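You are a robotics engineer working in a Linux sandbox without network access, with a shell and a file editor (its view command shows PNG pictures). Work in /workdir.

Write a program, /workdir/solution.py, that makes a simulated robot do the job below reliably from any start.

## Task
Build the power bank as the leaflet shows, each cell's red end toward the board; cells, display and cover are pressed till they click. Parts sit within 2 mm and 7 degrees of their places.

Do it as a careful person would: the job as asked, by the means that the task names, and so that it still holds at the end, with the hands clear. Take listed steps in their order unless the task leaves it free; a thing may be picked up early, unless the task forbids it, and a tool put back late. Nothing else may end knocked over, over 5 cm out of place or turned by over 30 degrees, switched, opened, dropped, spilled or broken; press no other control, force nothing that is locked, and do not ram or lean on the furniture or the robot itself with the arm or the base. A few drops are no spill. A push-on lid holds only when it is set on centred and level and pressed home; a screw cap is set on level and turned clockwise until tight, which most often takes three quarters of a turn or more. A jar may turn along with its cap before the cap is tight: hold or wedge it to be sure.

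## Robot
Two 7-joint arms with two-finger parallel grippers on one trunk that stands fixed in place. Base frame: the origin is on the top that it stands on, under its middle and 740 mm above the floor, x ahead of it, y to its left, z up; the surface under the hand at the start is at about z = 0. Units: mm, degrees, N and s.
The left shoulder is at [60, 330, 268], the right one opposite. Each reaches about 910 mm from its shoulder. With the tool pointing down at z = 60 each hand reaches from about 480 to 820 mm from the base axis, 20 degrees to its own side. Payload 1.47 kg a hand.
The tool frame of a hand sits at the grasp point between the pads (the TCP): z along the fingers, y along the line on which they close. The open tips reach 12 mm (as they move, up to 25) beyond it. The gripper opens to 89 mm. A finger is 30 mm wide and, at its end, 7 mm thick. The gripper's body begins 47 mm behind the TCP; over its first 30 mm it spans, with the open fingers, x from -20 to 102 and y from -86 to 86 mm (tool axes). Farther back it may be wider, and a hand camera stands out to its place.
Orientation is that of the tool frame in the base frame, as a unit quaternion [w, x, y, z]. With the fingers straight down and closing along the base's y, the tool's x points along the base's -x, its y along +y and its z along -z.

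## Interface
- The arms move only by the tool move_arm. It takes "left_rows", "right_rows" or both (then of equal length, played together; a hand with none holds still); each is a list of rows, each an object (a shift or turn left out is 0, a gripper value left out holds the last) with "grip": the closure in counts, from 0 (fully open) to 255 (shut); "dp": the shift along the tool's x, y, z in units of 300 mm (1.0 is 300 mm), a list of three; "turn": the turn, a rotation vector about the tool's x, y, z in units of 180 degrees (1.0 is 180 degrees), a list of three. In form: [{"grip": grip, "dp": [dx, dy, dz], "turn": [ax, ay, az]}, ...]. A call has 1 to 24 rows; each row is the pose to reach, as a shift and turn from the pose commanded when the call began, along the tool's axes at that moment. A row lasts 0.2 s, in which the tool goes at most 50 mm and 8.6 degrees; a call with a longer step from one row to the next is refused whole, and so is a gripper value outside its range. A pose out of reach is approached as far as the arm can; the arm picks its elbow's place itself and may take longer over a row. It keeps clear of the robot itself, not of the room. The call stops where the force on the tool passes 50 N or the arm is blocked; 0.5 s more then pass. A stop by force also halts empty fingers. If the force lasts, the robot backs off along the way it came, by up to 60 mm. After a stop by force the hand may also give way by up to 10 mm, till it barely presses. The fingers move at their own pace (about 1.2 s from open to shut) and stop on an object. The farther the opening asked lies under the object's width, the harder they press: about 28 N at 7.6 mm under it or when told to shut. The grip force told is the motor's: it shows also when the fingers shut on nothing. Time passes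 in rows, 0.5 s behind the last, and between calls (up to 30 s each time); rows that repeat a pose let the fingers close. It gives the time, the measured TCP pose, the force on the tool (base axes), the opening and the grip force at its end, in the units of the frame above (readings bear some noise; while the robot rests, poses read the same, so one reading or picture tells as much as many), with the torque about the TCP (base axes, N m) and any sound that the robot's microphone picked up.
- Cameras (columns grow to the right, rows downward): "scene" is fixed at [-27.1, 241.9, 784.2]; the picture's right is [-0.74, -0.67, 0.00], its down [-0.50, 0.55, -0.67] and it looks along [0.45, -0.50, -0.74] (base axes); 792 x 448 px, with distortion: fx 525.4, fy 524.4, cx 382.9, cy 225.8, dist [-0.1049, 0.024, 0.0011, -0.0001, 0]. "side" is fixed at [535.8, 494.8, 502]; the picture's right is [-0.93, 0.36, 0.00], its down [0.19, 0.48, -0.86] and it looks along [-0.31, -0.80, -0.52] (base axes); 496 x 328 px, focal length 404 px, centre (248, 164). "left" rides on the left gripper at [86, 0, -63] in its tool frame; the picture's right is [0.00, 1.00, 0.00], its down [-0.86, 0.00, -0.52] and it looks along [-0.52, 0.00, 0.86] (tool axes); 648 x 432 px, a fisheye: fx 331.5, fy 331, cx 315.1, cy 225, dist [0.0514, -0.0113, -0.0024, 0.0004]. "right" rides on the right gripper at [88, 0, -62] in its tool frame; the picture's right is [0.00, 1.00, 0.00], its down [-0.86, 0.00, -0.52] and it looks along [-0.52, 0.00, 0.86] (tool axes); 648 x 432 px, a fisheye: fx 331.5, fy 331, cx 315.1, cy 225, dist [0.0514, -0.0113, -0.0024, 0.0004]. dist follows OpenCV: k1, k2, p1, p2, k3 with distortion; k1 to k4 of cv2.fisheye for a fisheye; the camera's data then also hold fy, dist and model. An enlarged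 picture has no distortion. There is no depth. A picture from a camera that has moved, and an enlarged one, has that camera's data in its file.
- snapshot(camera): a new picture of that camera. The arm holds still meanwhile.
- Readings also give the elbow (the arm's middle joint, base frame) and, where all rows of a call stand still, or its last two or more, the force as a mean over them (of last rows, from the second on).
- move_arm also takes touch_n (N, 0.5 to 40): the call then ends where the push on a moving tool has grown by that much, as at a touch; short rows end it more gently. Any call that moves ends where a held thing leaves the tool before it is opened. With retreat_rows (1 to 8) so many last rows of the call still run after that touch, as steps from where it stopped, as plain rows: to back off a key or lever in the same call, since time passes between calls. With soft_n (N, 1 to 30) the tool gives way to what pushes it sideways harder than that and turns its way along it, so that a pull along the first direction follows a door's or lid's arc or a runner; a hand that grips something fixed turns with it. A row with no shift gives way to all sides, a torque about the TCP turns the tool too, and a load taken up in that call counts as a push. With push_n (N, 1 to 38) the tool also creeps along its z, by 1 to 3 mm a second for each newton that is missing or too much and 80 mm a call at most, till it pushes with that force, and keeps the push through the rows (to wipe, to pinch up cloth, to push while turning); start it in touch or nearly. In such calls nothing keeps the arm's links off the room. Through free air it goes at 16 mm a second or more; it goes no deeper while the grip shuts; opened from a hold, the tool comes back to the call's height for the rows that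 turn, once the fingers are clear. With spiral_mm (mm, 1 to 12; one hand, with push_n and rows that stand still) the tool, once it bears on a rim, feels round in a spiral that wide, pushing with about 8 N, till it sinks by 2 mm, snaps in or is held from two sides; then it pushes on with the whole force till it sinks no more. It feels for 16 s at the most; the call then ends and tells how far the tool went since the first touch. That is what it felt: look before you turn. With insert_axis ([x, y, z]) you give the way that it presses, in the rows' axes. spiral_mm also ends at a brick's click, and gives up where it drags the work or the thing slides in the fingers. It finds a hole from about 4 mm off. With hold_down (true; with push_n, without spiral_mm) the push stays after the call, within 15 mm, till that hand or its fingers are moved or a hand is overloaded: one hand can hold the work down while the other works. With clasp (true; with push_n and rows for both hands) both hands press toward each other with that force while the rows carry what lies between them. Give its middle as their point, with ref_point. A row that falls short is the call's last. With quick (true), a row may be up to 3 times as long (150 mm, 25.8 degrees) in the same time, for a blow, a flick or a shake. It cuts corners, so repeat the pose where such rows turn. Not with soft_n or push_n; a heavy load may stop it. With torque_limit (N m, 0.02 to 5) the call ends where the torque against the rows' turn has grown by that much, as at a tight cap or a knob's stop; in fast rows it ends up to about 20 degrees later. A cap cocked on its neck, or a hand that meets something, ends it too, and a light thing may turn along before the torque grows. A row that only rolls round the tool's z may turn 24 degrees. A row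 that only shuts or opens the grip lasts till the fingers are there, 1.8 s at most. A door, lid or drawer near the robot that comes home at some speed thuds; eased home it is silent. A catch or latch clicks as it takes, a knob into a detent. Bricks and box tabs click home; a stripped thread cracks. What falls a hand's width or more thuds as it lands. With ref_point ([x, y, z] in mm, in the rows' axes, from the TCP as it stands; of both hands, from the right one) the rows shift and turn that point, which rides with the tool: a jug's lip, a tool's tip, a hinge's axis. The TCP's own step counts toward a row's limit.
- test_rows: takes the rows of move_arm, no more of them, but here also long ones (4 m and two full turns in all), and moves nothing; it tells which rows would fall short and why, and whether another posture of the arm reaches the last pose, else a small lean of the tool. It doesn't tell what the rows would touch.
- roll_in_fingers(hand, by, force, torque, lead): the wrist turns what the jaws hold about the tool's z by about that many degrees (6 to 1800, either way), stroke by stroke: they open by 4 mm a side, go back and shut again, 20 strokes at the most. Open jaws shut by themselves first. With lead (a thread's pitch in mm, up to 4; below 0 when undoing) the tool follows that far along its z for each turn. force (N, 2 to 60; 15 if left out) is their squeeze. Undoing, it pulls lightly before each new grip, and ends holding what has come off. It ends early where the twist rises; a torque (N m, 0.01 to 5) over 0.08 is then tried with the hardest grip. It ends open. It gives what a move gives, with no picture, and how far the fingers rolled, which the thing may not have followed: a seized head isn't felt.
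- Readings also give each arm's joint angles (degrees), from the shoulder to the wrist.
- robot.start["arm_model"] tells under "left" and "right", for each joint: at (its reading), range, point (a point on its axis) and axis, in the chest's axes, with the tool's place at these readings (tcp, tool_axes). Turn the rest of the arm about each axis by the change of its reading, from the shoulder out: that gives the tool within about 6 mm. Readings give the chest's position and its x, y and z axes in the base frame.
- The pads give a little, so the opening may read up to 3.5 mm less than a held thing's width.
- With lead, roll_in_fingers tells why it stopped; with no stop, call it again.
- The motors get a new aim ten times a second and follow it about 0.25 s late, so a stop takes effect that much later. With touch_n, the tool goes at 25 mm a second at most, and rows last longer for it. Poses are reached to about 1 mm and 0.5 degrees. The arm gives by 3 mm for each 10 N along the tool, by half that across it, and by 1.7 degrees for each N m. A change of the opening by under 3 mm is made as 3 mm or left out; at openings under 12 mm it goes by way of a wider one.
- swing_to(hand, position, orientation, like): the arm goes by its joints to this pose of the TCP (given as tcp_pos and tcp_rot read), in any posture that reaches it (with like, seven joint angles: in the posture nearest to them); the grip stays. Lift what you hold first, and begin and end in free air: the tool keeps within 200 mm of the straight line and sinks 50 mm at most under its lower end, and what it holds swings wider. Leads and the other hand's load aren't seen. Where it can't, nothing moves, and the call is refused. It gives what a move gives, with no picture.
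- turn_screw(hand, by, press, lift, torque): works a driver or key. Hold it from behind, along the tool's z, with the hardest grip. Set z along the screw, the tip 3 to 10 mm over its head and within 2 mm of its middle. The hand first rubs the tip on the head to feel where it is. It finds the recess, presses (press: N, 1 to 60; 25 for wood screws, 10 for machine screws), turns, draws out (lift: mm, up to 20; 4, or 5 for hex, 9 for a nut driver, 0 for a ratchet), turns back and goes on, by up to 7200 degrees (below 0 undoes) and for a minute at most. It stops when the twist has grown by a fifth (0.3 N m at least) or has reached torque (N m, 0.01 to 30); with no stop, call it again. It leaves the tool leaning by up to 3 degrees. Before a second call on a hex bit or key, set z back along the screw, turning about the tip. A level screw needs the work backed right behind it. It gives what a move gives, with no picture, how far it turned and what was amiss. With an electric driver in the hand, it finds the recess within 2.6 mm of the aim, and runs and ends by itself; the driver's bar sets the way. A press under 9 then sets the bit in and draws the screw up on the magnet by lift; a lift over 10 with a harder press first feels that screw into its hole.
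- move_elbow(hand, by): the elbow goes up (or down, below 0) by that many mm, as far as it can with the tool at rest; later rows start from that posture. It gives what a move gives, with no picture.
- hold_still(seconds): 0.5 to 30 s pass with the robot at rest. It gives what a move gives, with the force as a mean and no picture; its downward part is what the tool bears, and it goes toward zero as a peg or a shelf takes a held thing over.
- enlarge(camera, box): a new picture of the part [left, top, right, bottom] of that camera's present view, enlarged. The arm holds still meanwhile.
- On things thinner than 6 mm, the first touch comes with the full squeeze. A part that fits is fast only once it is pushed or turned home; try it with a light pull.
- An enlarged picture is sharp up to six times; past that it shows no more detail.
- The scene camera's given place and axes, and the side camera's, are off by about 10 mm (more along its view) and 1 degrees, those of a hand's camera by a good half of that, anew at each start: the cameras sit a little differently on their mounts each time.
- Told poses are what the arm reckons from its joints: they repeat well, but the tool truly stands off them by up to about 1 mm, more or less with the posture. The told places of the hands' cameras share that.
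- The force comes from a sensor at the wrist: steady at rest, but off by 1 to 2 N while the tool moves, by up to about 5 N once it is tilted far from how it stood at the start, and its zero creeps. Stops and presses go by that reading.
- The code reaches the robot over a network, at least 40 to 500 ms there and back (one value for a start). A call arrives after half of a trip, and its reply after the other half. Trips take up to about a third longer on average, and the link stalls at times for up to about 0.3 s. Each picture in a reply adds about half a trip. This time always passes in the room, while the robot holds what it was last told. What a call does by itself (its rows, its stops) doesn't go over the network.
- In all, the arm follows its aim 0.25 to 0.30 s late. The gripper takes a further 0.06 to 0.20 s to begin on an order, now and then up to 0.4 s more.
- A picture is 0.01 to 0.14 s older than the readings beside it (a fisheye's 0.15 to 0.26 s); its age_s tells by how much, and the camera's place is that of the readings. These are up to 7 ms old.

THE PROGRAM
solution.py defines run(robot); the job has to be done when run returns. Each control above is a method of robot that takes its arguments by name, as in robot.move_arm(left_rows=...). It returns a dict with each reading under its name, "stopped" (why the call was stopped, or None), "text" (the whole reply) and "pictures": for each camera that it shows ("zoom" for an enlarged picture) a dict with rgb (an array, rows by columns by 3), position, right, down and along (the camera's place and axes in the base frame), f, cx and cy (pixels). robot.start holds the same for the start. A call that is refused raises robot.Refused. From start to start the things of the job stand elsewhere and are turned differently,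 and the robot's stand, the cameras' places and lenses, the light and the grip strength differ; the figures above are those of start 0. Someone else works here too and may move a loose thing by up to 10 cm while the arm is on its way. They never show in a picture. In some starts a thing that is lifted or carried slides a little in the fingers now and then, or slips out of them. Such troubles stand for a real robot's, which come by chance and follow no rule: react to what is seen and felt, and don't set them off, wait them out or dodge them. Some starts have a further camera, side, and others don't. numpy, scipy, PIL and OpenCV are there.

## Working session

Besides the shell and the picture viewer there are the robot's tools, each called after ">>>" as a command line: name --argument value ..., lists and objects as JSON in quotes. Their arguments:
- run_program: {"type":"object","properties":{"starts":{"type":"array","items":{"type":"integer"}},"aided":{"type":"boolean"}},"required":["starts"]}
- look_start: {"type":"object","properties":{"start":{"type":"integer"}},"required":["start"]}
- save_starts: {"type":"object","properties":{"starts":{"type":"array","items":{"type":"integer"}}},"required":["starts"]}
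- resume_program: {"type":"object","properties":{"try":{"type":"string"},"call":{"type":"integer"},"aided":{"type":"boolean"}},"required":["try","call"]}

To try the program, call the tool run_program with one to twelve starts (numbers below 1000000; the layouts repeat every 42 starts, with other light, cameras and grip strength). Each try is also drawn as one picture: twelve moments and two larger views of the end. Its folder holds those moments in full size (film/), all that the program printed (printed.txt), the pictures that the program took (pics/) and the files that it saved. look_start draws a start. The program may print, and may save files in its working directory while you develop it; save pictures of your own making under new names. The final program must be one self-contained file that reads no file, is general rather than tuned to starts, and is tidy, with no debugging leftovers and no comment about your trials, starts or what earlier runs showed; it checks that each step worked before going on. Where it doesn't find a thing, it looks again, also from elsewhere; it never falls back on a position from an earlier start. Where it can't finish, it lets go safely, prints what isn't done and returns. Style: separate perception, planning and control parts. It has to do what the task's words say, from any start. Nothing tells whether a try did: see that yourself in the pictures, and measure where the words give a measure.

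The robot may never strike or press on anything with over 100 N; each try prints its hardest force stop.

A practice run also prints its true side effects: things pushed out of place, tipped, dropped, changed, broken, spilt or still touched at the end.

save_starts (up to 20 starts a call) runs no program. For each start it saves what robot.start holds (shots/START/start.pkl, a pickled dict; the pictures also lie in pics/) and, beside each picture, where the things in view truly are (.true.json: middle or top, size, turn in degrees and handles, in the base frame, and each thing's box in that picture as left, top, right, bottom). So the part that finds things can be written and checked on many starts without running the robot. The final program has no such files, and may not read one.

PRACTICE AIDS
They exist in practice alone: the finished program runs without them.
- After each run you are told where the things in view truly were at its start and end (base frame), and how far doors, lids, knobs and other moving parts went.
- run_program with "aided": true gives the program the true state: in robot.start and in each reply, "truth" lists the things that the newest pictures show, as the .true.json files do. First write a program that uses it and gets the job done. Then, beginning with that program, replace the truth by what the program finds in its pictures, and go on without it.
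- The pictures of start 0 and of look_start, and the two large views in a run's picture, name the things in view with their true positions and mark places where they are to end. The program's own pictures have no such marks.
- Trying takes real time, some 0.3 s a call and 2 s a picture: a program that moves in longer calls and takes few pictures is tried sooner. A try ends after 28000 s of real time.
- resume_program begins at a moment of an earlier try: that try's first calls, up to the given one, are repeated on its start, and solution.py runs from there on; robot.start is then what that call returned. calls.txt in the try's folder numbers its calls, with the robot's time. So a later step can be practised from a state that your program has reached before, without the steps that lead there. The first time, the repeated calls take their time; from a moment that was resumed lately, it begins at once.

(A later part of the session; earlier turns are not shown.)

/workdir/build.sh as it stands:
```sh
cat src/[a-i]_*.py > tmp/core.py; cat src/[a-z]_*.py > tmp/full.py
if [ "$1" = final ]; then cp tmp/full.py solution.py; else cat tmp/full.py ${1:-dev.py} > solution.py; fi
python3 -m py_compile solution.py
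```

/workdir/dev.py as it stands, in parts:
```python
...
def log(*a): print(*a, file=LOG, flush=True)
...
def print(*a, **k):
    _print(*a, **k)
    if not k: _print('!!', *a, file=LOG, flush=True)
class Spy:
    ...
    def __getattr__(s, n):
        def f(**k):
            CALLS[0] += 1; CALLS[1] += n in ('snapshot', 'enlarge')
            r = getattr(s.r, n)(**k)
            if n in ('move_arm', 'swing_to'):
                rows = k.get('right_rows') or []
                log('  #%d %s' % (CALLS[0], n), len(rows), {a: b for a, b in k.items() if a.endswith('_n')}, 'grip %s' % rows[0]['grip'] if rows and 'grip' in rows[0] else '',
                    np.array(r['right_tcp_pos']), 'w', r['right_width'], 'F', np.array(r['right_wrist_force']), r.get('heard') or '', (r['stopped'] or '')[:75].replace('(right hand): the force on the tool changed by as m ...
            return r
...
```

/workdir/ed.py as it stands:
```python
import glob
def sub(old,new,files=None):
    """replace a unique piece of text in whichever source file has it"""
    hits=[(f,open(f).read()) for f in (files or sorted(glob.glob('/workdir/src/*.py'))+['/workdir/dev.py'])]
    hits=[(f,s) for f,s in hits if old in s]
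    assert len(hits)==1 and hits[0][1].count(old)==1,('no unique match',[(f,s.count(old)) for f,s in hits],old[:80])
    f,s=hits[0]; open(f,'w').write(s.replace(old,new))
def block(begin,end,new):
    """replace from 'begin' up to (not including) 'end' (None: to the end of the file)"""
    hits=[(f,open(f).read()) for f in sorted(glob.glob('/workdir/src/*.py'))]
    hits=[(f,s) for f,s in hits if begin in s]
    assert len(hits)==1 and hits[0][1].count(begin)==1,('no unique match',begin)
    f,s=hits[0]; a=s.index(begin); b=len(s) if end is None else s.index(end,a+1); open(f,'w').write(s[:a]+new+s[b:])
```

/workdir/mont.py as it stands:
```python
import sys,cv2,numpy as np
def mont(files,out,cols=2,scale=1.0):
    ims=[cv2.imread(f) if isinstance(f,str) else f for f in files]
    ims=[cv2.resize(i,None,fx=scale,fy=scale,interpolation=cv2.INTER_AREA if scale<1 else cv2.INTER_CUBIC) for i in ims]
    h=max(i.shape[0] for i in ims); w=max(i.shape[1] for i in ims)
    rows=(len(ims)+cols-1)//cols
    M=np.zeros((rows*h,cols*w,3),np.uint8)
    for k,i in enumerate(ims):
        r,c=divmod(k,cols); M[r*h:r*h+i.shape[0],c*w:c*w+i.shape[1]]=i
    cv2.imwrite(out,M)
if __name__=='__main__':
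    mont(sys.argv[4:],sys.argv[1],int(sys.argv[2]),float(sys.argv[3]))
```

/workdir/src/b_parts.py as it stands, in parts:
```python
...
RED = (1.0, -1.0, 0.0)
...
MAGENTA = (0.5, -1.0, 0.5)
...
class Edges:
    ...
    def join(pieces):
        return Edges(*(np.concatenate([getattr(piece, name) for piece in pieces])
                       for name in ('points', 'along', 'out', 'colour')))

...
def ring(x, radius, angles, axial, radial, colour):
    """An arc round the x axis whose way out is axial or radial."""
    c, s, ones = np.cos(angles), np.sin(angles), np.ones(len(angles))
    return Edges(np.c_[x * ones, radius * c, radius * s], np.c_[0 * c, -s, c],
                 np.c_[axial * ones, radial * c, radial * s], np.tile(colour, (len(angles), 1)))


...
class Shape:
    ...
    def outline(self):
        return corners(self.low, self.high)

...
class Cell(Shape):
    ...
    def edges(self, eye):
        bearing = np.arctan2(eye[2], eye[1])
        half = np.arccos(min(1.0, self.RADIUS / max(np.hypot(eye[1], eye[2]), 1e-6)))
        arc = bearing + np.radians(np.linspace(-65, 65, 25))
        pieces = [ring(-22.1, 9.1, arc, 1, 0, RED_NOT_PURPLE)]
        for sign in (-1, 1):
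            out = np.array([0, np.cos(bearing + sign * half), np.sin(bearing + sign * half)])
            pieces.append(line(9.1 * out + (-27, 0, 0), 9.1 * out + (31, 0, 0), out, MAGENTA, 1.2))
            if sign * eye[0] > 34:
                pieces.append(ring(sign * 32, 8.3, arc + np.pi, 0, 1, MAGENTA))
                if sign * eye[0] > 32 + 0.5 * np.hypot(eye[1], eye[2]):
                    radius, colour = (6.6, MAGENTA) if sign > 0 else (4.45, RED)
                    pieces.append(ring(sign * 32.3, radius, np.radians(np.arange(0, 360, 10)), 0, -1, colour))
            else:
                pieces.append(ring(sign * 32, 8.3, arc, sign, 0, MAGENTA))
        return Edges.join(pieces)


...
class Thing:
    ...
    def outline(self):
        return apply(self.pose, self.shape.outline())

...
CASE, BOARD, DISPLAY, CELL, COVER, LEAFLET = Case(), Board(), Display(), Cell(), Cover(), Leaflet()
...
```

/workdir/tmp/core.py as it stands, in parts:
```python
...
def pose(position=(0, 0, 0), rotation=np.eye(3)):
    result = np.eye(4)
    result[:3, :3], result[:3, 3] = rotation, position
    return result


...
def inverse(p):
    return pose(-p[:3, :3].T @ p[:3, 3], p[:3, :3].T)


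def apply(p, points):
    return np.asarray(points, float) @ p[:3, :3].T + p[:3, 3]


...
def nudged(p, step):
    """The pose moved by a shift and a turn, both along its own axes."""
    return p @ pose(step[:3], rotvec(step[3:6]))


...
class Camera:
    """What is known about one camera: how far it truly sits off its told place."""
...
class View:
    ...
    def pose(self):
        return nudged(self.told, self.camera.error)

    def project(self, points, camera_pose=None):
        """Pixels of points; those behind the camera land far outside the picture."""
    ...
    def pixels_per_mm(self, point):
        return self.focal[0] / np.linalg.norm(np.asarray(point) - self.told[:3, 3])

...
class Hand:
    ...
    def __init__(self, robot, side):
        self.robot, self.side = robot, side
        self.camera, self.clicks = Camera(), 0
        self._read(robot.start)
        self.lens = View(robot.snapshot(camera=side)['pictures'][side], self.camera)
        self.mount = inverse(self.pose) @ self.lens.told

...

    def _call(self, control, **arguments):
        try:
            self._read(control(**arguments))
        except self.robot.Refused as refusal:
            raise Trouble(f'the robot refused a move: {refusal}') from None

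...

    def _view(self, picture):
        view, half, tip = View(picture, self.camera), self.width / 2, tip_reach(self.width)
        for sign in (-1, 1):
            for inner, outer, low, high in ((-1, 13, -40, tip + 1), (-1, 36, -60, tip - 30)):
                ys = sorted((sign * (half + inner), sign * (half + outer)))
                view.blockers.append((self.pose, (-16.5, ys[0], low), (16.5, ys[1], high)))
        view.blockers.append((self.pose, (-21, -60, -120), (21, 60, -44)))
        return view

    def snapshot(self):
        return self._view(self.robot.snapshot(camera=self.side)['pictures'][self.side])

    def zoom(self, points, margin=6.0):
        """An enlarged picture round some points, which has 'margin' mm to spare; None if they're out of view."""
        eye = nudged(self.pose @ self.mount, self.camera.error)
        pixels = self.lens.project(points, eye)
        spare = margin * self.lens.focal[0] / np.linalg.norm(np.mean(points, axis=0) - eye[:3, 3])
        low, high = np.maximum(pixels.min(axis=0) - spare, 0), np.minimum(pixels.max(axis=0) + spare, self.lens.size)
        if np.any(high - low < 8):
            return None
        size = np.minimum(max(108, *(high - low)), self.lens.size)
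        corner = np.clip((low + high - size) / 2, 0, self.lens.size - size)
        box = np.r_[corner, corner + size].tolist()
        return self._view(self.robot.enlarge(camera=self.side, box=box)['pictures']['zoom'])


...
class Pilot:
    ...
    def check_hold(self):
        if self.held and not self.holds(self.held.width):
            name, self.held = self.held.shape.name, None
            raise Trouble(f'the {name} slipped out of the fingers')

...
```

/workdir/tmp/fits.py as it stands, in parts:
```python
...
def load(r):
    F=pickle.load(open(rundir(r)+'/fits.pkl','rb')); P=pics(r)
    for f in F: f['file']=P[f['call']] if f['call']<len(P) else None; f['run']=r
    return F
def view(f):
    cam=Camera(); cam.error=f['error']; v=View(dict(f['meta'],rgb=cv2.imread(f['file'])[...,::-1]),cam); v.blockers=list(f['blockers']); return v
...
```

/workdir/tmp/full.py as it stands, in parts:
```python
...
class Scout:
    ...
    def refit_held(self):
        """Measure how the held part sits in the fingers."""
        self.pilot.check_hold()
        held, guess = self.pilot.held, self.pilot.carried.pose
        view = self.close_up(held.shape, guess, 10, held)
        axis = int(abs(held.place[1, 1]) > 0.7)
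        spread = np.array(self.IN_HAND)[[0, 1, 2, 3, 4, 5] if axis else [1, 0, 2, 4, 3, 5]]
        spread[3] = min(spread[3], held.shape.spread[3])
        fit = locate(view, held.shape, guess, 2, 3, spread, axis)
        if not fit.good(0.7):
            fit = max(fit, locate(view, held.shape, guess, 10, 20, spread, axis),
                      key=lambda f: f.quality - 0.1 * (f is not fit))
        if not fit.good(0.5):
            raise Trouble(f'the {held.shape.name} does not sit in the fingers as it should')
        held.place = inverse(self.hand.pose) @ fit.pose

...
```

View /workdir/tmp/a.png

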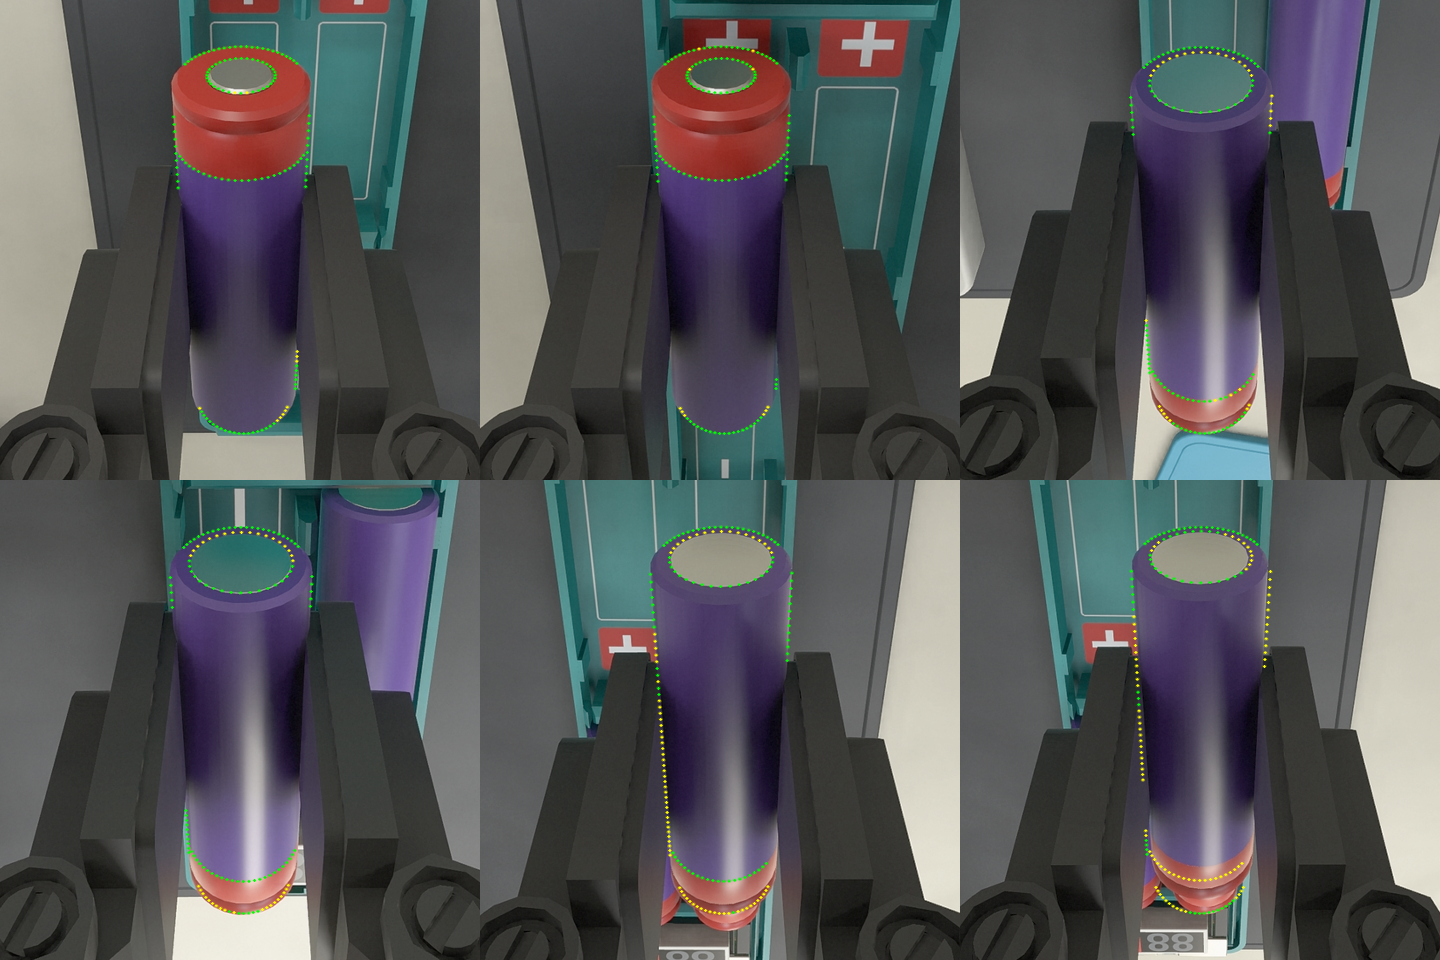

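```bash
cd /workdir && python3 - <<'EOF'
from ed import *
sub("        self.camera, self.clicks = Camera(), 0\n","        self.camera, self.clicks, self.settled = Camera(), 0, True\n")
sub('''    def _call(self, control, **arguments):
        try:
''','''    def _call(self, control, **arguments):
        self.settled = False
        try:
''')
sub('''    def _view(self, picture):
        view, half''','''    def settle(self):
        if not self.settled:
            self._call(self.robot.hold_still, seconds=0.5)
            self.settled = True

    def _view(self, picture):
        view, half''')
sub('''    def snapshot(self):
''','''    def snapshot(self):
        self.settle()
''')
sub('''        eye = nudged(self.pose @ self.mount, self.camera.error)
''','''        self.settle()
        eye = nudged(self.pose @ self.mount, self.camera.error)
''')
sub('''        self.pilot.check_hold()
        held, guess =''','''        self.hand.settle()
        self.pilot.check_hold()
        held, guess =''')
sub("(6.6, MAGENTA) if sign > 0 else (4.45, RED)","(6.45, MAGENTA) if sign > 0 else (4.45, RED)")
sub("ring(sign * 32.3, radius,","ring(sign * 32.5, radius,")
sub("if n in ('move_arm', 'swing_to'):","if n in ('move_arm', 'swing_to', 'hold_still'):")
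EOF
sh build.sh
```

```text
(no output)
```

>>> run_program --starts '[0,1,2,3]'

```text
start 0: the program ran to its end; ended at 566 s after 393 calls; force stops 0; side effects: none; picture: runs/022_start0/film.png
truly, at the start (base frame, mm): power bank case middle [273.0, -187.0, 10.0], turned 33.0 degrees; charger board middle [332.0, 69.0, 14.0], turned -74.0 degrees; purple cell middle [475.0, -428.0, 9.0], turned -163.0 degrees; purple cell middle [198.0, -352.0, 9.0], turned 13.0 degrees; purple cell middle [362.0, -451.0, 9.0], turned -157.0 degrees; purple cell middle [506.0, -304.0, 9.0], turned -94.0 degrees; charge display middle [404.0, 89.0, 14.0], turned -74.0 degrees; power bank cover middle [407.0, -145.0, 10.0], turned -95.0 degrees; cell mat middle [399.0, -323.0, 4.0], turned -90.0 degrees; black work mat middle [358.0, -141.0, 2.0], turned -95.0 degrees; small parts mat middle [365.0, 78.0, 5.0], turned -74.0 degrees; power bank leaflet middle [631.0, -164.0, 133.0], turned -89.0 degrees; scrap tray middle [399.0, 213.0, 11.0], turned -90.0 degrees
truly, at the end (base frame, mm): power bank case middle [200.0, -89.0, 7.0], turned 58.0 degrees; charger board middle [164.0, -151.0, 12.0], turned 58.0 degrees; purple cell middle [475.0, -428.0, 9.0], turned -163.0 degrees; purple cell middle [198.0, -352.0, 9.0], turned 13.0 degrees; purple cell middle [362.0, -451.0, 9.0], turned -157.0 degrees; purple cell middle [506.0, -304.0, 9.0], turned -94.0 degrees; charge display middle [404.0, 89.0, 14.0], turned -75.0 degrees; power bank cover middle [407.0, -145.0, 10.0], turned -95.0 degrees; black work mat middle [358.0, -141.0, 2.0], turned -95.0 degrees; small parts mat middle [365.0, 78.0, 5.0], turned -75.0 degrees; scrap tray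 middle [399.0, 213.0, 11.0], turned -90.0 degrees; power bank leaflet middle [631.0, -164.0, 133.0], turned -89.0 degrees; cell mat middle [399.0, -323.0, 4.0], turned -90.0 degrees; phone cover middle [369.0, 398.0, 29.0], turned -90.0 degrees; blue battery middle [429.0, 590.0, 14.0], turned -90.0 degrees; green parts mat middle [389.0, 590.0, 5.0], turned -90.0 degrees
board: the fingers have no room at the seat
board: stopped in row 3 (right hand): the held thing left the tool; the commanded pose is now the measured one
the board slipped out of the fingers
board: there is no way to take the board
board: there is no way to take the board
board: there is no way to take the board
board: there is no way to take the board
board: there is no way to take the board
board: there is no way to take the board
board: there is no way to take the board
board: there is no way to take the board
Not built in: board, display, cell, cell, cell, cell, cover
calls 393 pictures 181 cpu 94

start 1: the program ran to its end; ended at 385 s after 270 calls; force stops 0; side effects: none; picture: runs/022_start1/film.png
truly, at the start (base frame, mm): power bank case middle [268.0, -78.0, 9.0], turned -24.0 degrees; charger board middle [294.0, 80.0, 14.0], turned -114.0 degrees; purple cell middle [187.0, -334.0, 9.0], turned -56.0 degrees; purple cell middle [472.0, -270.0, 11.0], turned 36.0 degrees; purple cell middle [470.0, -376.0, 11.0], turned -97.0 degrees; purple cell middle [313.0, -168.0, 12.0], turned 180.0 degrees; charge display middle [362.0, 50.0, 14.0], turned -114.0 degrees; power bank cover middle [323.0, -220.0, 9.0], turned 0.0 degrees; cell mat middle [399.0, -323.0, 4.0], turned -90.0 degrees; power bank leaflet middle [643.0, -185.0, 133.0], turned -88.0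 degrees; black work mat middle [397.0, -127.0, 2.0], turned -91.0 degrees; small parts mat middle [325.0, 66.0, 5.0], turned -114.0 degrees; scrap tray middle [399.0, 213.0, 11.0], turned -90.0 degrees
truly, at the end (base frame, mm): power bank case middle [268.0, -78.0, 9.0], turned -24.0 degrees; charger board middle [199.0, -112.0, 4.0], turned 75.0 degrees; purple cell middle [187.0, -334.0, 9.0], turned -56.0 degrees; purple cell middle [472.0, -270.0, 11.0], turned 36.0 degrees; purple cell middle [470.0, -376.0, 11.0], turned -97.0 degrees; purple cell middle [313.0, -168.0, 12.0], turned 180.0 degrees; charge display middle [362.0, 50.0, 14.0], turned -114.0 degrees; power bank cover middle [323.0, -220.0, 9.0], turned 0.0 degrees; black work mat middle [397.0, -127.0, 2.0], turned -91.0 degrees; small parts mat middle [325.0, 66.0, 5.0], turned -114.0 degrees; scrap tray middle [399.0, 213.0, 11.0], turned -90.0 degrees; cell mat middle [399.0, -323.0, 4.0], turned -90.0 degrees; power bank leaflet middle [643.0, -185.0, 133.0], turned -88.0 degrees; phone cover middle [369.0, 398.0, 29.0], turned -90.0 degrees; blue battery middle [429.0, 590.0, 14.0], turned -90.0 degrees; green parts mat middle [389.0, 590.0, 5.0], turned -90.0 degrees
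board: the fingers have no room at the seat
board: the fingers have no room at the seat
board: the fingers have no room at the seat
board: the fingers have no room at the seat
board: the fingers have no room at the seat
board: the fingers have no room at the seat
board: the fingers have no room at the seat
board: the fingers have no room at the seat
board: the fingers have no room at the seat
board: the fingers have no room at the seat
Not built in: board, display, cell, cell, cell, cell, cover
calls 270 pictures 87 cpu 26

start 2: the program ran to its end; ended at 368 s after 248 calls; force stops 0; side effects: none; picture: runs/022_start2/film.png
truly, at the start (base frame, mm): power bank case middle [321.0, -113.0, 9.0], turned 161.0 degrees; charger board middle [291.0, 56.0, 14.0], turned -107.0 degrees; purple cell middle [411.0, -276.0, 9.0], turned 163.0 degrees; purple cell middle [386.0, -414.0, 11.0], turned -98.0 degrees; purple cell middle [215.0, -235.0, 9.0], turned -117.0 degrees; purple cell middle [220.0, -339.0, 9.0], turned 163.0 degrees; charge display middle [361.0, 34.0, 14.0], turned -107.0 degrees; power bank cover middle [473.0, -152.0, 10.0], turned -88.0 degrees; cell mat middle [421.0, -345.0, 4.0], turned -87.0 degrees; power bank leaflet middle [653.0, -140.0, 133.0], turned -90.0 degrees; black work mat middle [423.0, -154.0, 2.0], turned -88.0 degrees; small parts mat middle [323.0, 46.0, 5.0], turned -107.0 degrees; scrap tray middle [399.0, 213.0, 11.0], turned -90.0 degrees
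truly, at the end (base frame, mm): power bank case middle [321.0, -113.0, 9.0], turned 161.0 degrees; charger board middle [200.0, -54.0, 4.0], turned -100.0 degrees; purple cell middle [411.0, -276.0, 9.0], turned 163.0 degrees; purple cell middle [386.0, -414.0, 11.0], turned -98.0 degrees; purple cell middle [215.0, -235.0, 9.0], turned -117.0 degrees; purple cell middle [220.0, -339.0, 9.0], turned 163.0 degrees; charge display middle [361.0, 34.0, 14.0], turned -107.0 degrees; power bank cover middle [473.0, -152.0, 10.0], turned -88.0 degrees; small parts mat middle [323.0, 46.0, 5.0], turned -107.0 degrees; black work mat middle [423.0, -154.0, 2.0], turned -88.0 degrees; scrap tray middle [399.0, 213.0, 11.0], turned -90.0 degrees; power bank leaflet middle [653.0, -140.0, 133.0], turned -90.0 degrees; cell mat middle [421.0, -345.0, 4.0], turned -87.0 degrees; phone cover middle [369.0, 398.0, 29.0], turned -90.0 degrees; blue battery middle [429.0, 590.0, 14.0], turned -90.0 degrees; green parts mat middle [389.0, 590.0, 5.0], turned -90.0 degrees
board: the fingers have no room at the seat
board: the fingers have no room at the seat
board: the fingers have no room at the seat
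board: the fingers have no room at the seat
board: the fingers have no room at the seat
board: the fingers have no room at the seat
board: the fingers have no room at the seat
board: the fingers have no room at the seat
board: the fingers have no room at the seat
board: the fingers have no room at the seat
Not built in: board, display, cell, cell, cell, cell, cover
calls 248 pictures 77 cpu 27

start 3: the program ran to its end; ended at 619 s after 650 calls; force stops 0; side effects: none; picture: runs/022_start3/film.png
truly, at the start (base frame, mm): power bank case middle [362.0, -138.0, 10.0], turned -90.0 degrees; charger board middle [345.0, 90.0, 14.0], turned -121.0 degrees; purple cell middle [489.0, -234.0, 12.0], turned -96.0 degrees; purple cell middle [443.0, -112.0, 12.0], turned 118.0 degrees; purple cell middle [296.0, -420.0, 9.0], turned 179.0 degrees; purple cell middle [454.0, -369.0, 12.0], turned 113.0 degrees; charge display middle [409.0, 52.0, 14.0], turned -121.0 degrees; power bank cover middle [208.0, -214.0, 7.0], turned 33.0 degrees; cell mat middle [399.0, -323.0, 4.0], turned -90.0 degrees; black work mat middle [404.0, -138.0, 2.0], turned -90.0 degrees; small parts mat middle [375.0, 72.0, 5.0], turned -121.0 degrees; power bank leaflet middle [615.0, -127.0, 133.0], turned -90.0 degrees; scrap tray middle [399.0, 213.0, 11.0], turned -90.0 degrees
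truly, at the end (base frame, mm): power bank case middle [344.0, -333.0, 13.0], turned -178.0 degrees; charger board middle [208.0, -100.0, 4.0], turned 53.0 degrees; purple cell middle [489.0, -234.0, 12.0], turned -96.0 degrees; purple cell middle [443.0, -112.0, 12.0], turned 118.0 degrees; purple cell middle [296.0, -420.0, 9.0], turned 179.0 degrees; purple cell middle [453.0, -370.0, 12.0], turned 97.0 degrees; charge display middle [409.0, 52.0, 14.0], turned -121.0 degrees; power bank cover middle [208.0, -214.0, 7.0], turned 33.0 degrees; black work mat middle [404.0, -138.0, 2.0], turned -90.0 degrees; small parts mat middle [375.0, 72.0, 5.0], turned -121.0 degrees; power bank leaflet middle [615.0, -127.0, 133.0], turned -90.0 degrees; scrap tray middle [399.0, 213.0, 11.0], turned -90.0 degrees; cell mat middle [399.0, -323.0, 4.0], turned -90.0 degrees; phone cover middle [369.0, 398.0, 29.0], turned -90.0 degrees; blue battery middle [429.0, 590.0, 14.0], turned -90.0 degrees; green parts mat middle [389.0, 590.0, 5.0], turned -90.0 degrees
board: the fingers have no room at the seat
board: stopped in row 7 (right hand): the held thing left the tool; the commanded pose is now the measured one
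the board slipped out of the fingers
board: the board lies askew
board: the fingers shut at 25 mm, not on the board
board: the case is not where it was
board: the board lies askew
board: the board is not where it was
board: not found: board
board: not found: board
board: not found: board
Not built in: board, display, cell, cell, cell, cell, cover
calls 650 pictures 416 cpu 117
```

```bash
cd /workdir; cat > lg.sh <<'EOF'
# usage: lg.sh run_start from to  (compact log)
grep -v "^  #.*\(move_arm [0-9]* {}  \|hold_still\)" runs/$1/log.txt | grep -v "^< \(fetch\|place\|press_home\|lay_down\|shift\)\|^> plan\|^> sweep" | cut -c1-${4:-170} | sed -n "$2,$3p"
EOF
for s in 1 2; do echo == $s; grep -n "calibrated" runs/022_start$s/log.txt; sh lg.sh 022_start$s 1 400 | grep -A16 "^> fetch board" | head -24; done; python3 tmp/fits.py 022_start1 $(grep "refit_held" runs/022_start1/log.txt | head -2 | sed 's/.*fit p\([0-9]*\).*/\1/') 022_start2 $(grep "refit_held" runs/022_start2/log.txt | head -2 | sed 's/.*fit p\([0-9]*\).*/\1/') 022_start0 $(grep "refit_held" runs/022_start0/log.txt | head -2 | sed 's/.*fit p\([0-9]*\).*/\1/')
```

```text
== 1
40:calibrated 8 [4.08, 4.62, 1.93, -0.0, 0.35, 0.73] (268.7 -77.1 1.6 | 0.6 -1.5 -24.3) residual 0.97
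> fetch board
< plan 0.2s cost 8 open 47.0 swing False (293.6 84.6 27.5 | -176.7 -6.3 66.9)
  #55 move_arm 1 {} grip 120 [ 367.9 -186.3  320.1] w 47.5 F [ 0.3 -0.2  0.3]    
  fit p26 refit board span 3 q 0.46 n 198 (296.7 86.1 6.0 | -0.5 -5.9 -113.8) d [-3.3  3.5  7.9  2.7 -2.2 -1.3]
  fit p26 refit board span 12 q 1.00 n 198 (294.2 80.1 7.9 | -0.3 2.5 -113.8) d [ 3.3  3.4  9.4  2.9  6.2 -1.1]
< plan 0.2s cost 2 open 47.0 swing False (293.9 79.0 34.7 | -179.7 -2.5 66.2)
  #60 move_arm 9 {'touch_n': 4.0}  [294.2  78.6  35.1] w 47.5 F [ 0.6 -0.1  0.4]   [ 20  24  39 129 -26  33  13] 
  #61 move_arm 1 {} grip 178 [293.7  78.9  34.7] w 36.1 F [ 0.2 -0.3  0.4]    
> place board
  fit p27 refit_held board span 2 q 0.93 n 122 (203.7 -46.9 46.3 | -0.6 -7.4 -23.9) d [-0.5  0.4  2.5 -1.5 -5.9  0.3]
  fit p28 refit case span 3 q 0.94 n 342 (268.8 -76.4 1.7 | 0.6 -1.5 -24.3) d [-0.3  0.7  0.1  0.1  0.  -0. ]
> lay_down
  #68 move_arm 20 {'touch_n': 4.0}  [ 197.5 -111.6   27. ] w 36.1 F [ 0.5 -0.3  1.1]  stopped in row 20 (right hand): the force on the tool change [ 31 -17  39 175  32  1
  #69 move_arm 1 {} grip 139 [ 197.5 -111.6   27. ] w 40.5 F [ 0.1 -0.2  0.4]    
  fit p29 refit board span 3 q 1.00 n 198 (198.8 -109.0 -1.8 | -0.4 2.6 -124.0) d [ 0.2 -1.4 -4.3 -0.4  2.9 -0.2]
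!! board: the fingers have no room at the seat
> fetch board
< plan 0.2s cost 0 open 47.0 swing False (200.5 -106.8 25.1 | 179.6 2.6 -124.0)
  #73 move_arm 1 {} grip 120 [ 193.8 -115.3   71.5] w 47.3 F [ 0.2 -0.4  0.3]    
  fit p30 refit board span 3 q 0.96 n 188 (199.7 -107.5 -2.0 | -0.4 -2.2 -123.8) d [-1.7 -0.1 -0.2 -0.  -4.7  0.2]
  fit p31 refit case span 3 q 0.97 n 255 (268.3 -76.5 1.9 | 0.9 -1.3 -24.3) d [-0.4 -0.3  0.2  0.3  0.1  0. ]
< plan 0.1s cost 6 open 47.0 swing False (202.3 -104.0 26.9 | 179.5 7.8 -123.9)
  #80 move_arm 9 {'touch_n': 4.0}  [ 202.3 -104.    27.6] w 47.3 F [ 0.3 -0.4  0.3]   [ 29 -16  42 174  41  14 154] 
  #81 move_arm 1 {} grip 178 [ 202.2 -104.    27.6] w 35.6 F [ 0.3 -0.3  0.5]    
== 2
38:calibrated 7 [5.31, 7.14, 7.84, 0.02, -0.27, -0.15] (321.1 -111.7 2.7 | -0.7 2.0 160.8) residual 1.42
> fetch board
< plan 0.2s cost 0 open 47.0 swing False (290.9 63.0 27.6 | -177.5 2.9 74.1)
  #56 move_arm 1 {} grip 120 [ 368.5 -186.   320.4] w 47.2 F [-0.1 -0.2  0.1]    
  fit p28 refit board span 3 q 0.64 n 198 (290.5 59.3 8.6 | 0.1 0.0 -106.6) d [-1.3  1.5  7.7  2.6  3.  -0.6]
  fit p28 refit board span 12 q 1.00 n 198 (289.7 56.4 8.7 | 0.2 1.4 -106.6) d [ 1.7  1.4  7.7  2.6  4.3 -0.6]
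< plan 0.2s cost 0 open 47.0 swing False (290.6 59.6 35.6 | 179.8 -1.4 73.4)
  #61 move_arm 9 {'touch_n': 4.0}  [290.1  59.4  35.8] w 47.2 F [-0.2  0.   0.3]   [-57 -35 117 130  50  43 -49] 
  #62 move_arm 1 {} grip 178 [290.   59.4  35.6] w 35.6 F [-0.2 -0.1  0.4]    
> place board
  fit p29 refit_held board span 2 q 0.93 n 122 (392.2 -135.0 54.0 | -1.7 1.2 161.0) d [-3.5 -0.7  5.3 -1.  -1.  -0.2]
  fit p30 refit case span 3 q 0.90 n 341 (321.0 -111.8 2.6 | -0.7 1.6 160.8) d [ 0.   0.2 -0.1  0.  -0.4 -0. ]
> lay_down
  #69 move_arm 20 {'touch_n': 4.0}  [200.  -48.2  25.2] w 35.6 F [-0.3 -0.1  1.1]  stopped in row 20 (right hand): the force on the tool change [-19 -59  92 153  75  63  
  #70 move_arm 1 {} grip 139 [199.4 -49.2  25.1] w 40.0 F [ 0.  -0.1  0.2]    
  fit p31 refit board span 3 q 0.93 n 198 (197.5 -44.1 -2.1 | 0.1 -4.9 111.0) d [ 5.   1.1 -5.6  0.  -5.1 -0.1]
!! board: the fingers have no room at the seat
> fetch board
< plan 0.2s cost 6 open 47.0 swing True (199.6 -49.5 26.5 | 179.9 -5.1 -69.0)
  #76 swing_to 0 {}  [335.4 -50.   99.4] w 40.0 F [-0.2  0.1  0.5]   [ 28  -3  17 143   2  39  -1] [ 31.  -3.  15. 143.   1.  39.  -1.]
  #77 move_arm 1 {} grip 120 [335.3 -50.   99.5] w 47.2 F [0.  0.2 0.4]    
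  fit p32 refit board span 3 q 0.94 n 198 (197.6 -43.6 -1.9 | 0.3 -5.6 111.1) d [ 0.4 -0.2  0.3  0.2 -0.7  0.1]
  fit p33 refit case span 3 q 0.93 n 649 (321.3 -111.1 2.5 | -0.7 1.8 160.9) d [-0.1 -0.8 -0.1 -0.   0.2  0.1]
< plan 0.1s cost 6 open 47.0 swing False (200.0 -49.3 26.7 | 179.7 -4.4 -68.9)
  #83 move_arm 9 {'touch_n': 4.0}  [199.7 -48.8  27.2] w 47.2 F [ 0.  -0.2  0.4]   [ 26  -2  40 158  -5  26 138] 
```

View /workdir/tmp/a.png

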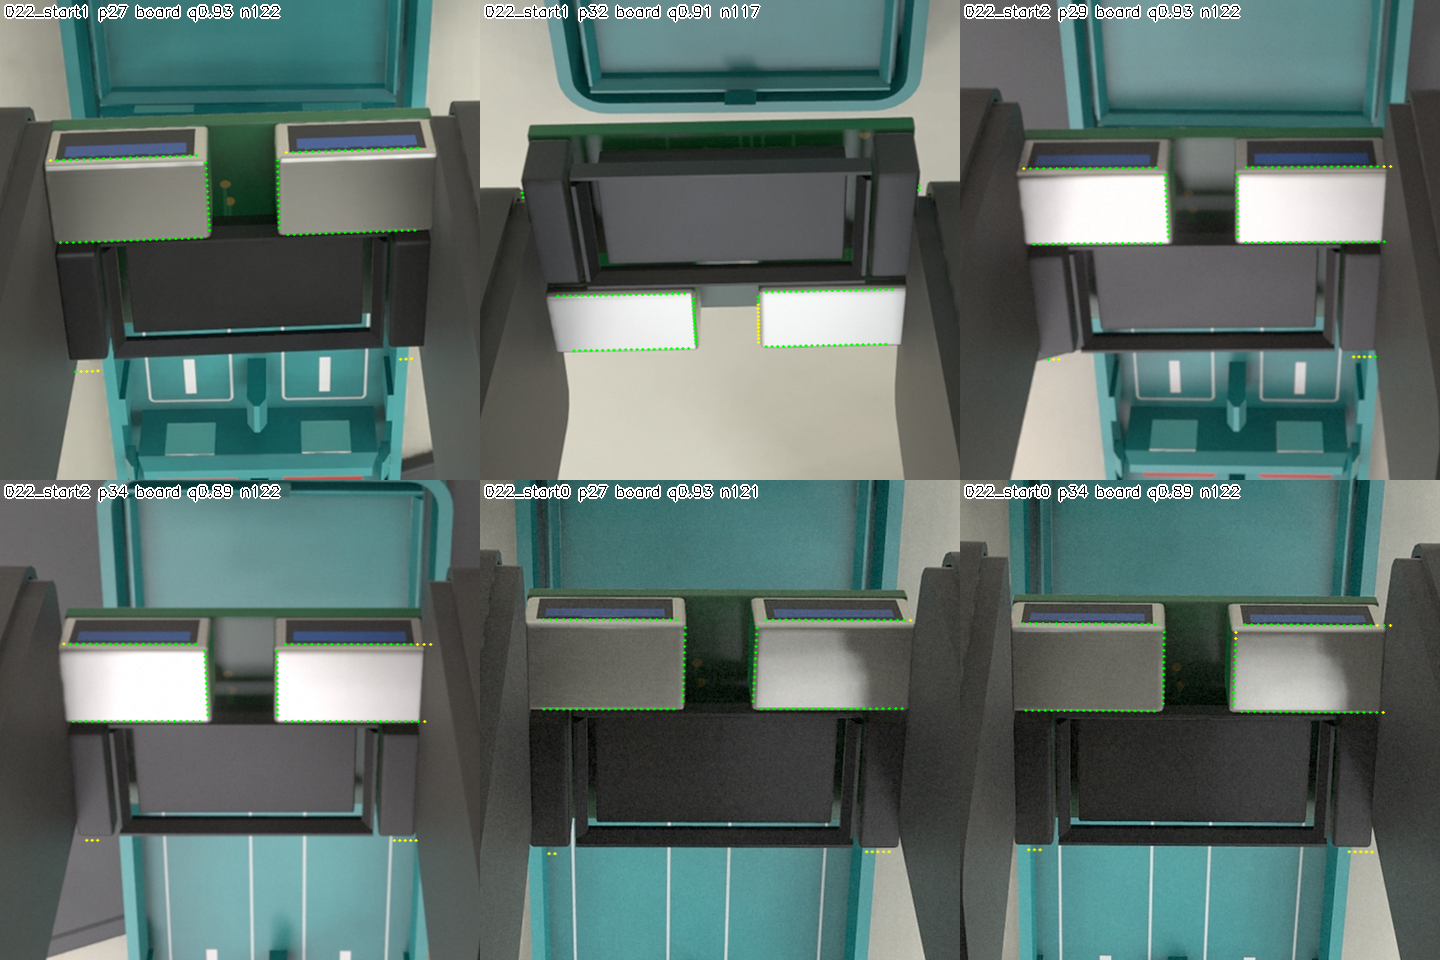

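```bash
cd /workdir && cat > tmp/t1.py <<'EOF'
from fits import *
for r in ('021_','022_start0','022_start1','022_start2','022_start3'):
    F=load(r); best={}
    for f in F:
        if f['shape']=='board' and f['q']>0.7 and f['q']>best.get(f['call'],{'q':0})['q']: best[f['call']]=f
    print(r,' '.join('p%d:%s z%.0f az%.0f'%(c,f['who'][-4:],f['pose'][2,3],np.degrees(np.arctan2(*apply(inverse(f['pose']),f['meta']['position'])[1::-1]))) for c,f in list(best.items())[:16]))
EOF
python3 tmp/t1.py; for s in 0 3; do echo == $s; sh lg.sh 022_start$s 1 400 | grep -A48 "^> fetch board" | head -48; done
```

```text
021_ p18:scan z1 az39 p26:efit z8 az-179 p27:held z47 az180 p29:held z20 az180 p31:efit z9 az175
022_start0 p22:scan z5 az-6 p26:efit z9 az179 p27:held z45 az-176 p29:efit z2 az-175 p32:efit z2 az-179 p34:held z48 az179 p52:scan z4 az-30 p70:scan z5 az-30 p88:scan z5 az-30 p106:scan z5 az-30 p124:scan z5 az-30 p143:scan z5 az-30 p162:scan z5 az-30 p180:scan z5 az-30
022_start1 p20:scan z-1 az41 p26:efit z8 az179 p27:held z46 az-178 p29:efit z-2 az-177 p30:efit z-2 az-0 p32:held z43 az1 p34:held z21 az1 p36:efit z-2 az0 p37:efit z-2 az1 p39:held z43 az1 p41:held z21 az1 p43:efit z-2 az-1 p44:efit z-2 az1 p46:held z43 az1 p48:held z21 az1 p50:efit z-2 az-1
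022_start2 p20:scan z1 az44 p28:efit z9 az179 p29:held z54 az-179 p31:efit z-2 az-179 p32:efit z-2 az180 p34:held z53 az-180 p36:efit z-2 az180 p37:efit z-2 az-178 p39:held z55 az180 p41:efit z-1 az179 p42:efit z-2 az-178 p44:held z54 az-179 p46:efit z-2 az179 p47:efit z-2 az-180 p49:held z56 az-180 p51:efit z-2 az179
022_start3 p21:scan z1 az36 p23:efit z9 az-179 p24:held z47 az180 p26:efit z-2 az176 p27:efit z-2 az-180 p29:scan z5 az-20 p30:efit z13 az-5 p32:efit z13 az-11 p34:held z45 az-0 p36:held z19 az-1 p38:efit z15 az8 p40:efit z14 az2 p43:efit z7 az-173 p46:held z46 az-179 p61:held z46 az-179 p63:held z21 az-179
== 0
> fetch board
< plan 0.3s cost 6 open 47.0 swing False (331.6 74.4 33.8 | -178.6 -8.8 106.0)
  #67 move_arm 1 {} grip 120 [200.4 -90.   72.7] w 47.2 F [ 0.3 -0.4  0. ]    
  fit p26 refit board span 3 q 0.57 n 176 (332.6 68.6 9.3 | -5.9 3.1 -73.2) d [ 2.  -0.1  4.4 -4.5  4.3  0.8]
  fit p26 refit board span 12 q 1.00 n 198 (333.4 67.4 9.1 | -0.0 1.3 -74.6) d [ 3.4  0.3  4.2  1.3  2.5 -0.8]
< plan 0.3s cost 6 open 47.0 swing False (332.7 70.0 38.2 | -180.0 -11.3 105.4)
  #72 move_arm 9 {'touch_n': 4.0}  [332.4  70.2  38.5] w 47.2 F [ 0.2 -0.3  0.1]   [ 10  24  42 132 -16  24 -43] 
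  #73 move_arm 1 {} grip 178 [332.7  69.8  38.5] w 35.6 F [ 0.2 -0.3  0.2]    
> place board
  fit p27 refit_held board span 2 q 0.93 n 121 (161.5 -153.9 45.0 | -2.2 -2.1 56.7) d [-2.9 -0.9  1.7 -2.1 -2.1 -0.9]
  fit p28 refit case span 3 q 0.94 n 363 (200.0 -90.6 0.2 | -0.1 -0.1 57.8) d [-0.2  0.2 -0.2 -0.  -0.1 -0. ]
> lay_down
  #82 move_arm 20 {'touch_n': 4.0}  [299.8 -69.7  32.6] w 35.6 F [ 0.7 -0.8  0.8]  stopped in row 19 (right hand): the force on the tool change [  27    7   16  145   12 
  #83 move_arm 1 {} grip 139 [299.7 -69.8  32.4] w 40.0 F [ 0.5 -0.6 -0.4]    
  fit p29 refit board span 3 q 0.85 n 198 (300.9 -69.0 1.9 | 0.2 2.2 7.5) d [ 1.6  0.3 -3.  -0.1  2.1  1. ]
!! board: the fingers have no room at the seat
> shift case(200.0 -90.6 0.2 | -0.1 -0.1 57.8)
< plan 0.3s cost 0 open 58.0 swing False (200.0 -90.6 25.7 | -179.9 0.1 -122.2)
  #87 move_arm 1 {} grip 89 [309.2 -70.7  76.3] w 58.1 F [ 0.2 -0.5 -0.2]    
  fit p30 refit case span 3 q 0.96 n 662 (200.3 -90.3 0.2 | -0.2 -0.0 57.8) d [ 0.3 -0.1  0.  -0.1  0.1 -0. ]
< plan 0.3s cost 0 open 58.0 swing False (200.2 -90.3 25.7 | -179.8 0.0 -122.2)
  #93 move_arm 9 {'touch_n': 4.0}  [201.1 -90.2  26.1] w 58.1 F [ 0.2 -0.2 -0.1]   [ -1 -19  71 166  42  27 153] 
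  #94 move_arm 1 {} grip 146 [201.1 -90.3  26.1] w 47.2 F [ 0.3 -0.1 -0.2]    
> lay_down
  #97 move_arm 20 {'touch_n': 4.0}  [200.9 -88.6  26.3] w 47.2 F [ 0.1 -0.2  1. ]  stopped in row 20 (right hand): the force on the tool change [ -1 -19  71 165  41  27 1
  #98 move_arm 1 {} grip 107 [200.4 -88.8  26.3] w 52.1 F [ 0.  -0.2 -0.3]    
  fit p31 refit case span 3 q 0.96 n 658 (200.6 -90.2 0.4 | -0.2 0.0 57.5) d [-1.  -0.5  0.  -0.  -0.1 -0.3]
> fetch board
< plan 0.3s cost 6 open 47.0 swing False (298.8 -69.4 31.0 | 179.8 -12.2 -172.4)
  #102 move_arm 1 {} grip 120 [201.3 -88.9  71. ] w 46.7 F [ 0.2  0.  -0.1]    
  fit p32 refit board span 3 q 0.87 n 198 (300.8 -69.4 2.0 | -0.2 2.4 7.4) d [-0.2 -0.3  0.1 -0.4  0.2 -0.2]
  fit p33 refit case span 3 q 0.81 n 452 (200.7 -90.4 0.4 | -0.1 -0.0 57.5) d [-0.1 -0.2 -0.1  0.1 -0.1  0. ]
< plan 0.3s cost 6 open 47.0 swing False (298.7 -69.5 31.2 | -179.8 -12.4 -172.7)
  #109 move_arm 10 {'touch_n': 4.0}  [298.5 -70.   30.4] w 46.7 F [ 0.7 -0.6 -0.2]   [  26    8   18  144    8   39 -150] 
  #110 move_arm 1 {} grip 178 [298.7 -69.8  30.7] w 35.6 F [ 0.7 -0.1  0.3]    
> place board
  fit p34 refit_held board span 2 q 0.89 n 122 (161.4 -154.6 48.2 | 0.1 -0.6 58.0) d [-3.8 -0.7  4.8  0.4 -0.6  0.1]
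  fit p35 refit case span 3 q 0.92 n 356 (200.5 -90.3 0.2 | -0.1 -0.1 57.5) d [ 0.   0.2 -0.2 -0.  -0.  -0.1]
> lay_down
!! board: stopped in row 3 (right hand): the held thing left the tool; the commanded pose is now the measured one
!! the board slipped out of the fingers
  snapshot p36 (300.8 -89.9 299.9 | -180.0 0.1 45.2)
< sweep 0.9s leaflet 0.69 (630.0 -165.4 0.0 | 0.0 0.0 -89.4)
  #122 swing_to 0 {}  [334.6 -50.1  99.8] w 26.7 F [ 0.4  0.  -0.3]   [  6  -3  40 143   4  39  -2] [ -5.  -4.  50. 143.   5.  39.  -4.]
  snapshot p37 (369.3 -184.7 320.8 | 179.7 -44.8 25.5)
< sweep 1.0s leaflet 0.69 (630.0 -165.4 0.0 | 0.0 0.0 -89.4)
  snapshot p39 (399.8 -330.7 299.3 | -179.9 -0.1 0.1)
< sweep 0.8s leaflet 0.69 (630.0 -165.4 0.0 | 0.0 0.0 -89.4)
== 3
> fetch board
< plan 0.2s cost 0 open 47.0 swing False (346.3 98.0 27.3 | -178.8 0.9 60.1)
  #58 move_arm 1 {} grip 120 [ 368.9 -186.4  320.6] w 47.3 F [ 0.4  0.  -0.9]    
  fit p23 refit board span 3 q 0.44 n 198 (348.4 95.1 7.8 | 0.1 -2.7 -120.4) d [-2.9  3.6  7.4  1.3 -1.8 -0.5]
  fit p23 refit board span 12 q 0.99 n 198 (344.8 88.9 8.7 | -0.1 1.7 -120.5) d [ 4.4  3.6  8.1  1.1  2.5 -0.6]
< plan 0.2s cost 0 open 47.0 swing False (346.4 91.6 35.6 | -179.9 -1.7 59.5)
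  #63 move_arm 10 {'touch_n': 4.0}  [347.1  91.2  35.1] w 47.3 F [0.1 0.1 0. ]   [ 24  28  32 120 -24  36  13] 
  #64 move_arm 1 {} grip 178 [347.   91.2  35.2] w 35.6 F [0.1 0.1 0.3]    
> place board
  fit p24 refit_held board span 2 q 0.93 n 120 (361.5 -66.8 47.1 | 0.7 -6.9 -90.1) d [ 0.8 -0.3  0.6  0.6 -6.6 -0.4]
  fit p25 refit case span 3 q 0.89 n 322 (361.7 -137.9 3.4 | -0.1 -0.2 -89.9) d [-0.1  0.3  0.2  0.1 -0.1  0. ]
> lay_down
  #71 move_arm 20 {'touch_n': 4.0}  [201.2 -47.9  37.4] w 27.3 F [ 0.5  0.3 -0.3]  stopped in row 14 (right hand): the held thing left the tool [ 16 -10  52 164  35  19 -
  #72 move_arm 1 {} grip 139 [201.2 -47.9  37.3] w 40.0 F [0.4 0.1 0.1]    
  fit p26 refit board span 3 q 0.90 n 198 (200.6 -53.6 -1.7 | 0.1 -4.1 -87.7) d [  4.2   0.  -13.    0.2  -4.5   2.5]
!! board: the fingers have no room at the seat
> fetch board
< plan 0.1s cost 6 open 47.0 swing False (200.4 -48.2 27.0 | 179.9 -5.9 92.4)
  #76 move_arm 1 {} grip 120 [201.2 -53.7  82.1] w 47.3 F [ 0.3  0.1 -0.3]    
  fit p27 refit board span 3 q 0.86 n 198 (200.7 -53.9 -2.1 | -0.3 -5.0 -87.7) d [ 0.3  0.  -0.4 -0.4 -0.9 -0.1]
< plan 0.1s cost 6 open 47.0 swing False (200.6 -48.0 26.6 | -179.7 -5.0 92.2)
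  #81 move_arm 9 {'touch_n': 4.0}  [200.7 -47.4  27.1] w 47.3 F [ 0.5 -0.1 -0.2]   [ 12  -6  56 163  24  17 -48] 
  #82 move_arm 1 {} grip 178 [200.6 -47.5  27.1] w 36.1 F [ 0.3  0.1 -0.1]    
> place board
!! board: stopped in row 7 (right hand): the held thing left the tool; the commanded pose is now the measured one
!! the board slipped out of the fingers
  snapshot p28 (300.4 -89.4 299.6 | 179.9 -0.1 44.9)
  fit p29 scan board span 8 q 0.76 n 188 (345.0 -48.1 5.3 | 0.4 -2.6 90.1) d [-1.7  1.7 -1.7  0.4 -2.6  1.2]
< sweep 1.1s leaflet 0.77 (611.1 -126.5 0.0 | 0.0 0.0 -90.5)
> fetch board
< plan 0.1s cost 14 open 47.0 swing False (345.2 -47.9 35.8 | -179.6 17.4 90.2)
  #89 move_arm 1 {} grip 120 [300.4 -89.4 299.5] w 47.3 F [ 0.   0.3 -0.2]    
  fit p30 refit board span 3 q 0.70 n 188 (347.0 -44.4 11.3 | -1.7 -12.6 86.2) d [  4.   -2.    5.8  -2.6 -10.   -4. ]
  fit p30 refit board span 12 q 0.74 n 188 (346.5 -48.2 13.1 | -5.5 3.4 90.3) d [ 0.3 -1.5  7.7 -5.9  6.   0.5]
  fit p31 refit case span 3 q 0.88 n 416 (361.7 -137.4 3.7 | -0.3 -0.2 -89.9) d [-0.5 -0.1  0.4 -0.2  0.   0. ]
< plan 0.2s cost 6 open 47.0 swing False (345.5 -53.9 38.9 | 178.4 -2.6 85.9)
  #94 move_arm 1 {} grip 120 [345.  -31.3  88.4] w 47.3 F [-0.6  0.3  0. ]    
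  fit p32 refit board span 3 q 0.77 n 188 (346.4 -48.1 12.9 | -5.1 -0.6 90.3) d [-3.2  0.3  2.4 -3.  11.8  4.8]
  fit p33 refit case span 3 q 0.91 n 417 (361.6 -137.8 3.5 | -0.2 -0.1 -89.9) d [ 0.4 -0.1 -0.2  0.1  0.1 -0. ]
< plan 0.2s cost 0 open 47.0 swing False (344.0 -52.4 39.6 | 174.9 -0.6 90.3)
  #100 move_arm 9 {'touch_n': 4.0}  [344.6 -52.5  39.3] w 47.3 F [-0.3  0.3 -0.1]   [ -1   9  44 147 -24  24 -26] 
  #101 move_arm 1 {} grip 178 [344.6 -52.5  39.4] w 35.6 F [-0.1 -0.1  0.1]    
> place board
  fit p34 refit_held board span 2 q 0.97 n 114 (360.6 -63.7 44.9 | -0.5 5.4 -89.9) d [-2.8 -0.6 -1.8 -0.7  5.4 -0.2]
  fit p35 refit case span 3 q 0.96 n 476 (361.5 -137.5 3.0 | -0.2 -0.1 -89.9) d [-0.3 -0.1 -0.5 -0.  -0.1 -0. ]
  fit p36 refit_held board span 2 q 1.00 n 114 (361.5 -66.1 19.1 | -0.7 -2.9 -89.8) d [ 0.3 -0.1  0.8 -0.3 -2.8  0.2]
  fit p37 refit case span 3 q 0.96 n 471 (361.4 -137.4 3.0 | -0.2 -0.1 -89.9) d [-0.1 -0.  -0.  -0.   0.1 -0. ]
  #113 move_arm 4 {'touch_n': 4.0}  [361.9 -62.5  41.3] w 35.6 F [-0.1  0.3  0.2]  stopped in row 4 (right hand): the force on the tool changed  
```

```bash
cd /workdir && cat > tmp/t1.py <<'EOF'
from fits import *
ims=[]
for r,c in (('022_start1',29),('022_start1',30),('021_',26),('021_',31)):
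    f=max([f for f in load(r) if f['call']==c],key=lambda f:f['q']); v=view(f)
    u=v.project(apply(f['pose'],BOARD.outline())); cc=(u.min(0)+u.max(0))/2; h=(u.max(0)-u.min(0)).max()/2*1.1; k=800/(2*h)
    im=(255*(v.rgb[...,::-1]/255.)**0.55).astype(np.uint8)
    ims.append(cv2.warpAffine(im,np.array([[k,0,400-k*cc[0]],[0,k,300-k*cc[1]]]),(800,600),flags=cv2.INTER_CUBIC)); print(apply(inverse(f['pose']),v.pose[:3,3]),v.pixels_per_mm(f['pose'][:3,3]))
mont(ims,'tmp/a.png',2,1)
EOF
python3 tmp/t1.py
```

```text
[-72.93   0.22 142.08] 9.590625068347745
[ 90.53  -4.18 138.71] 9.799547844417521
[-97.62  -1.28 132.21] 10.097802922517454
[-78.66   7.46 142.29] 9.76465044867412
```

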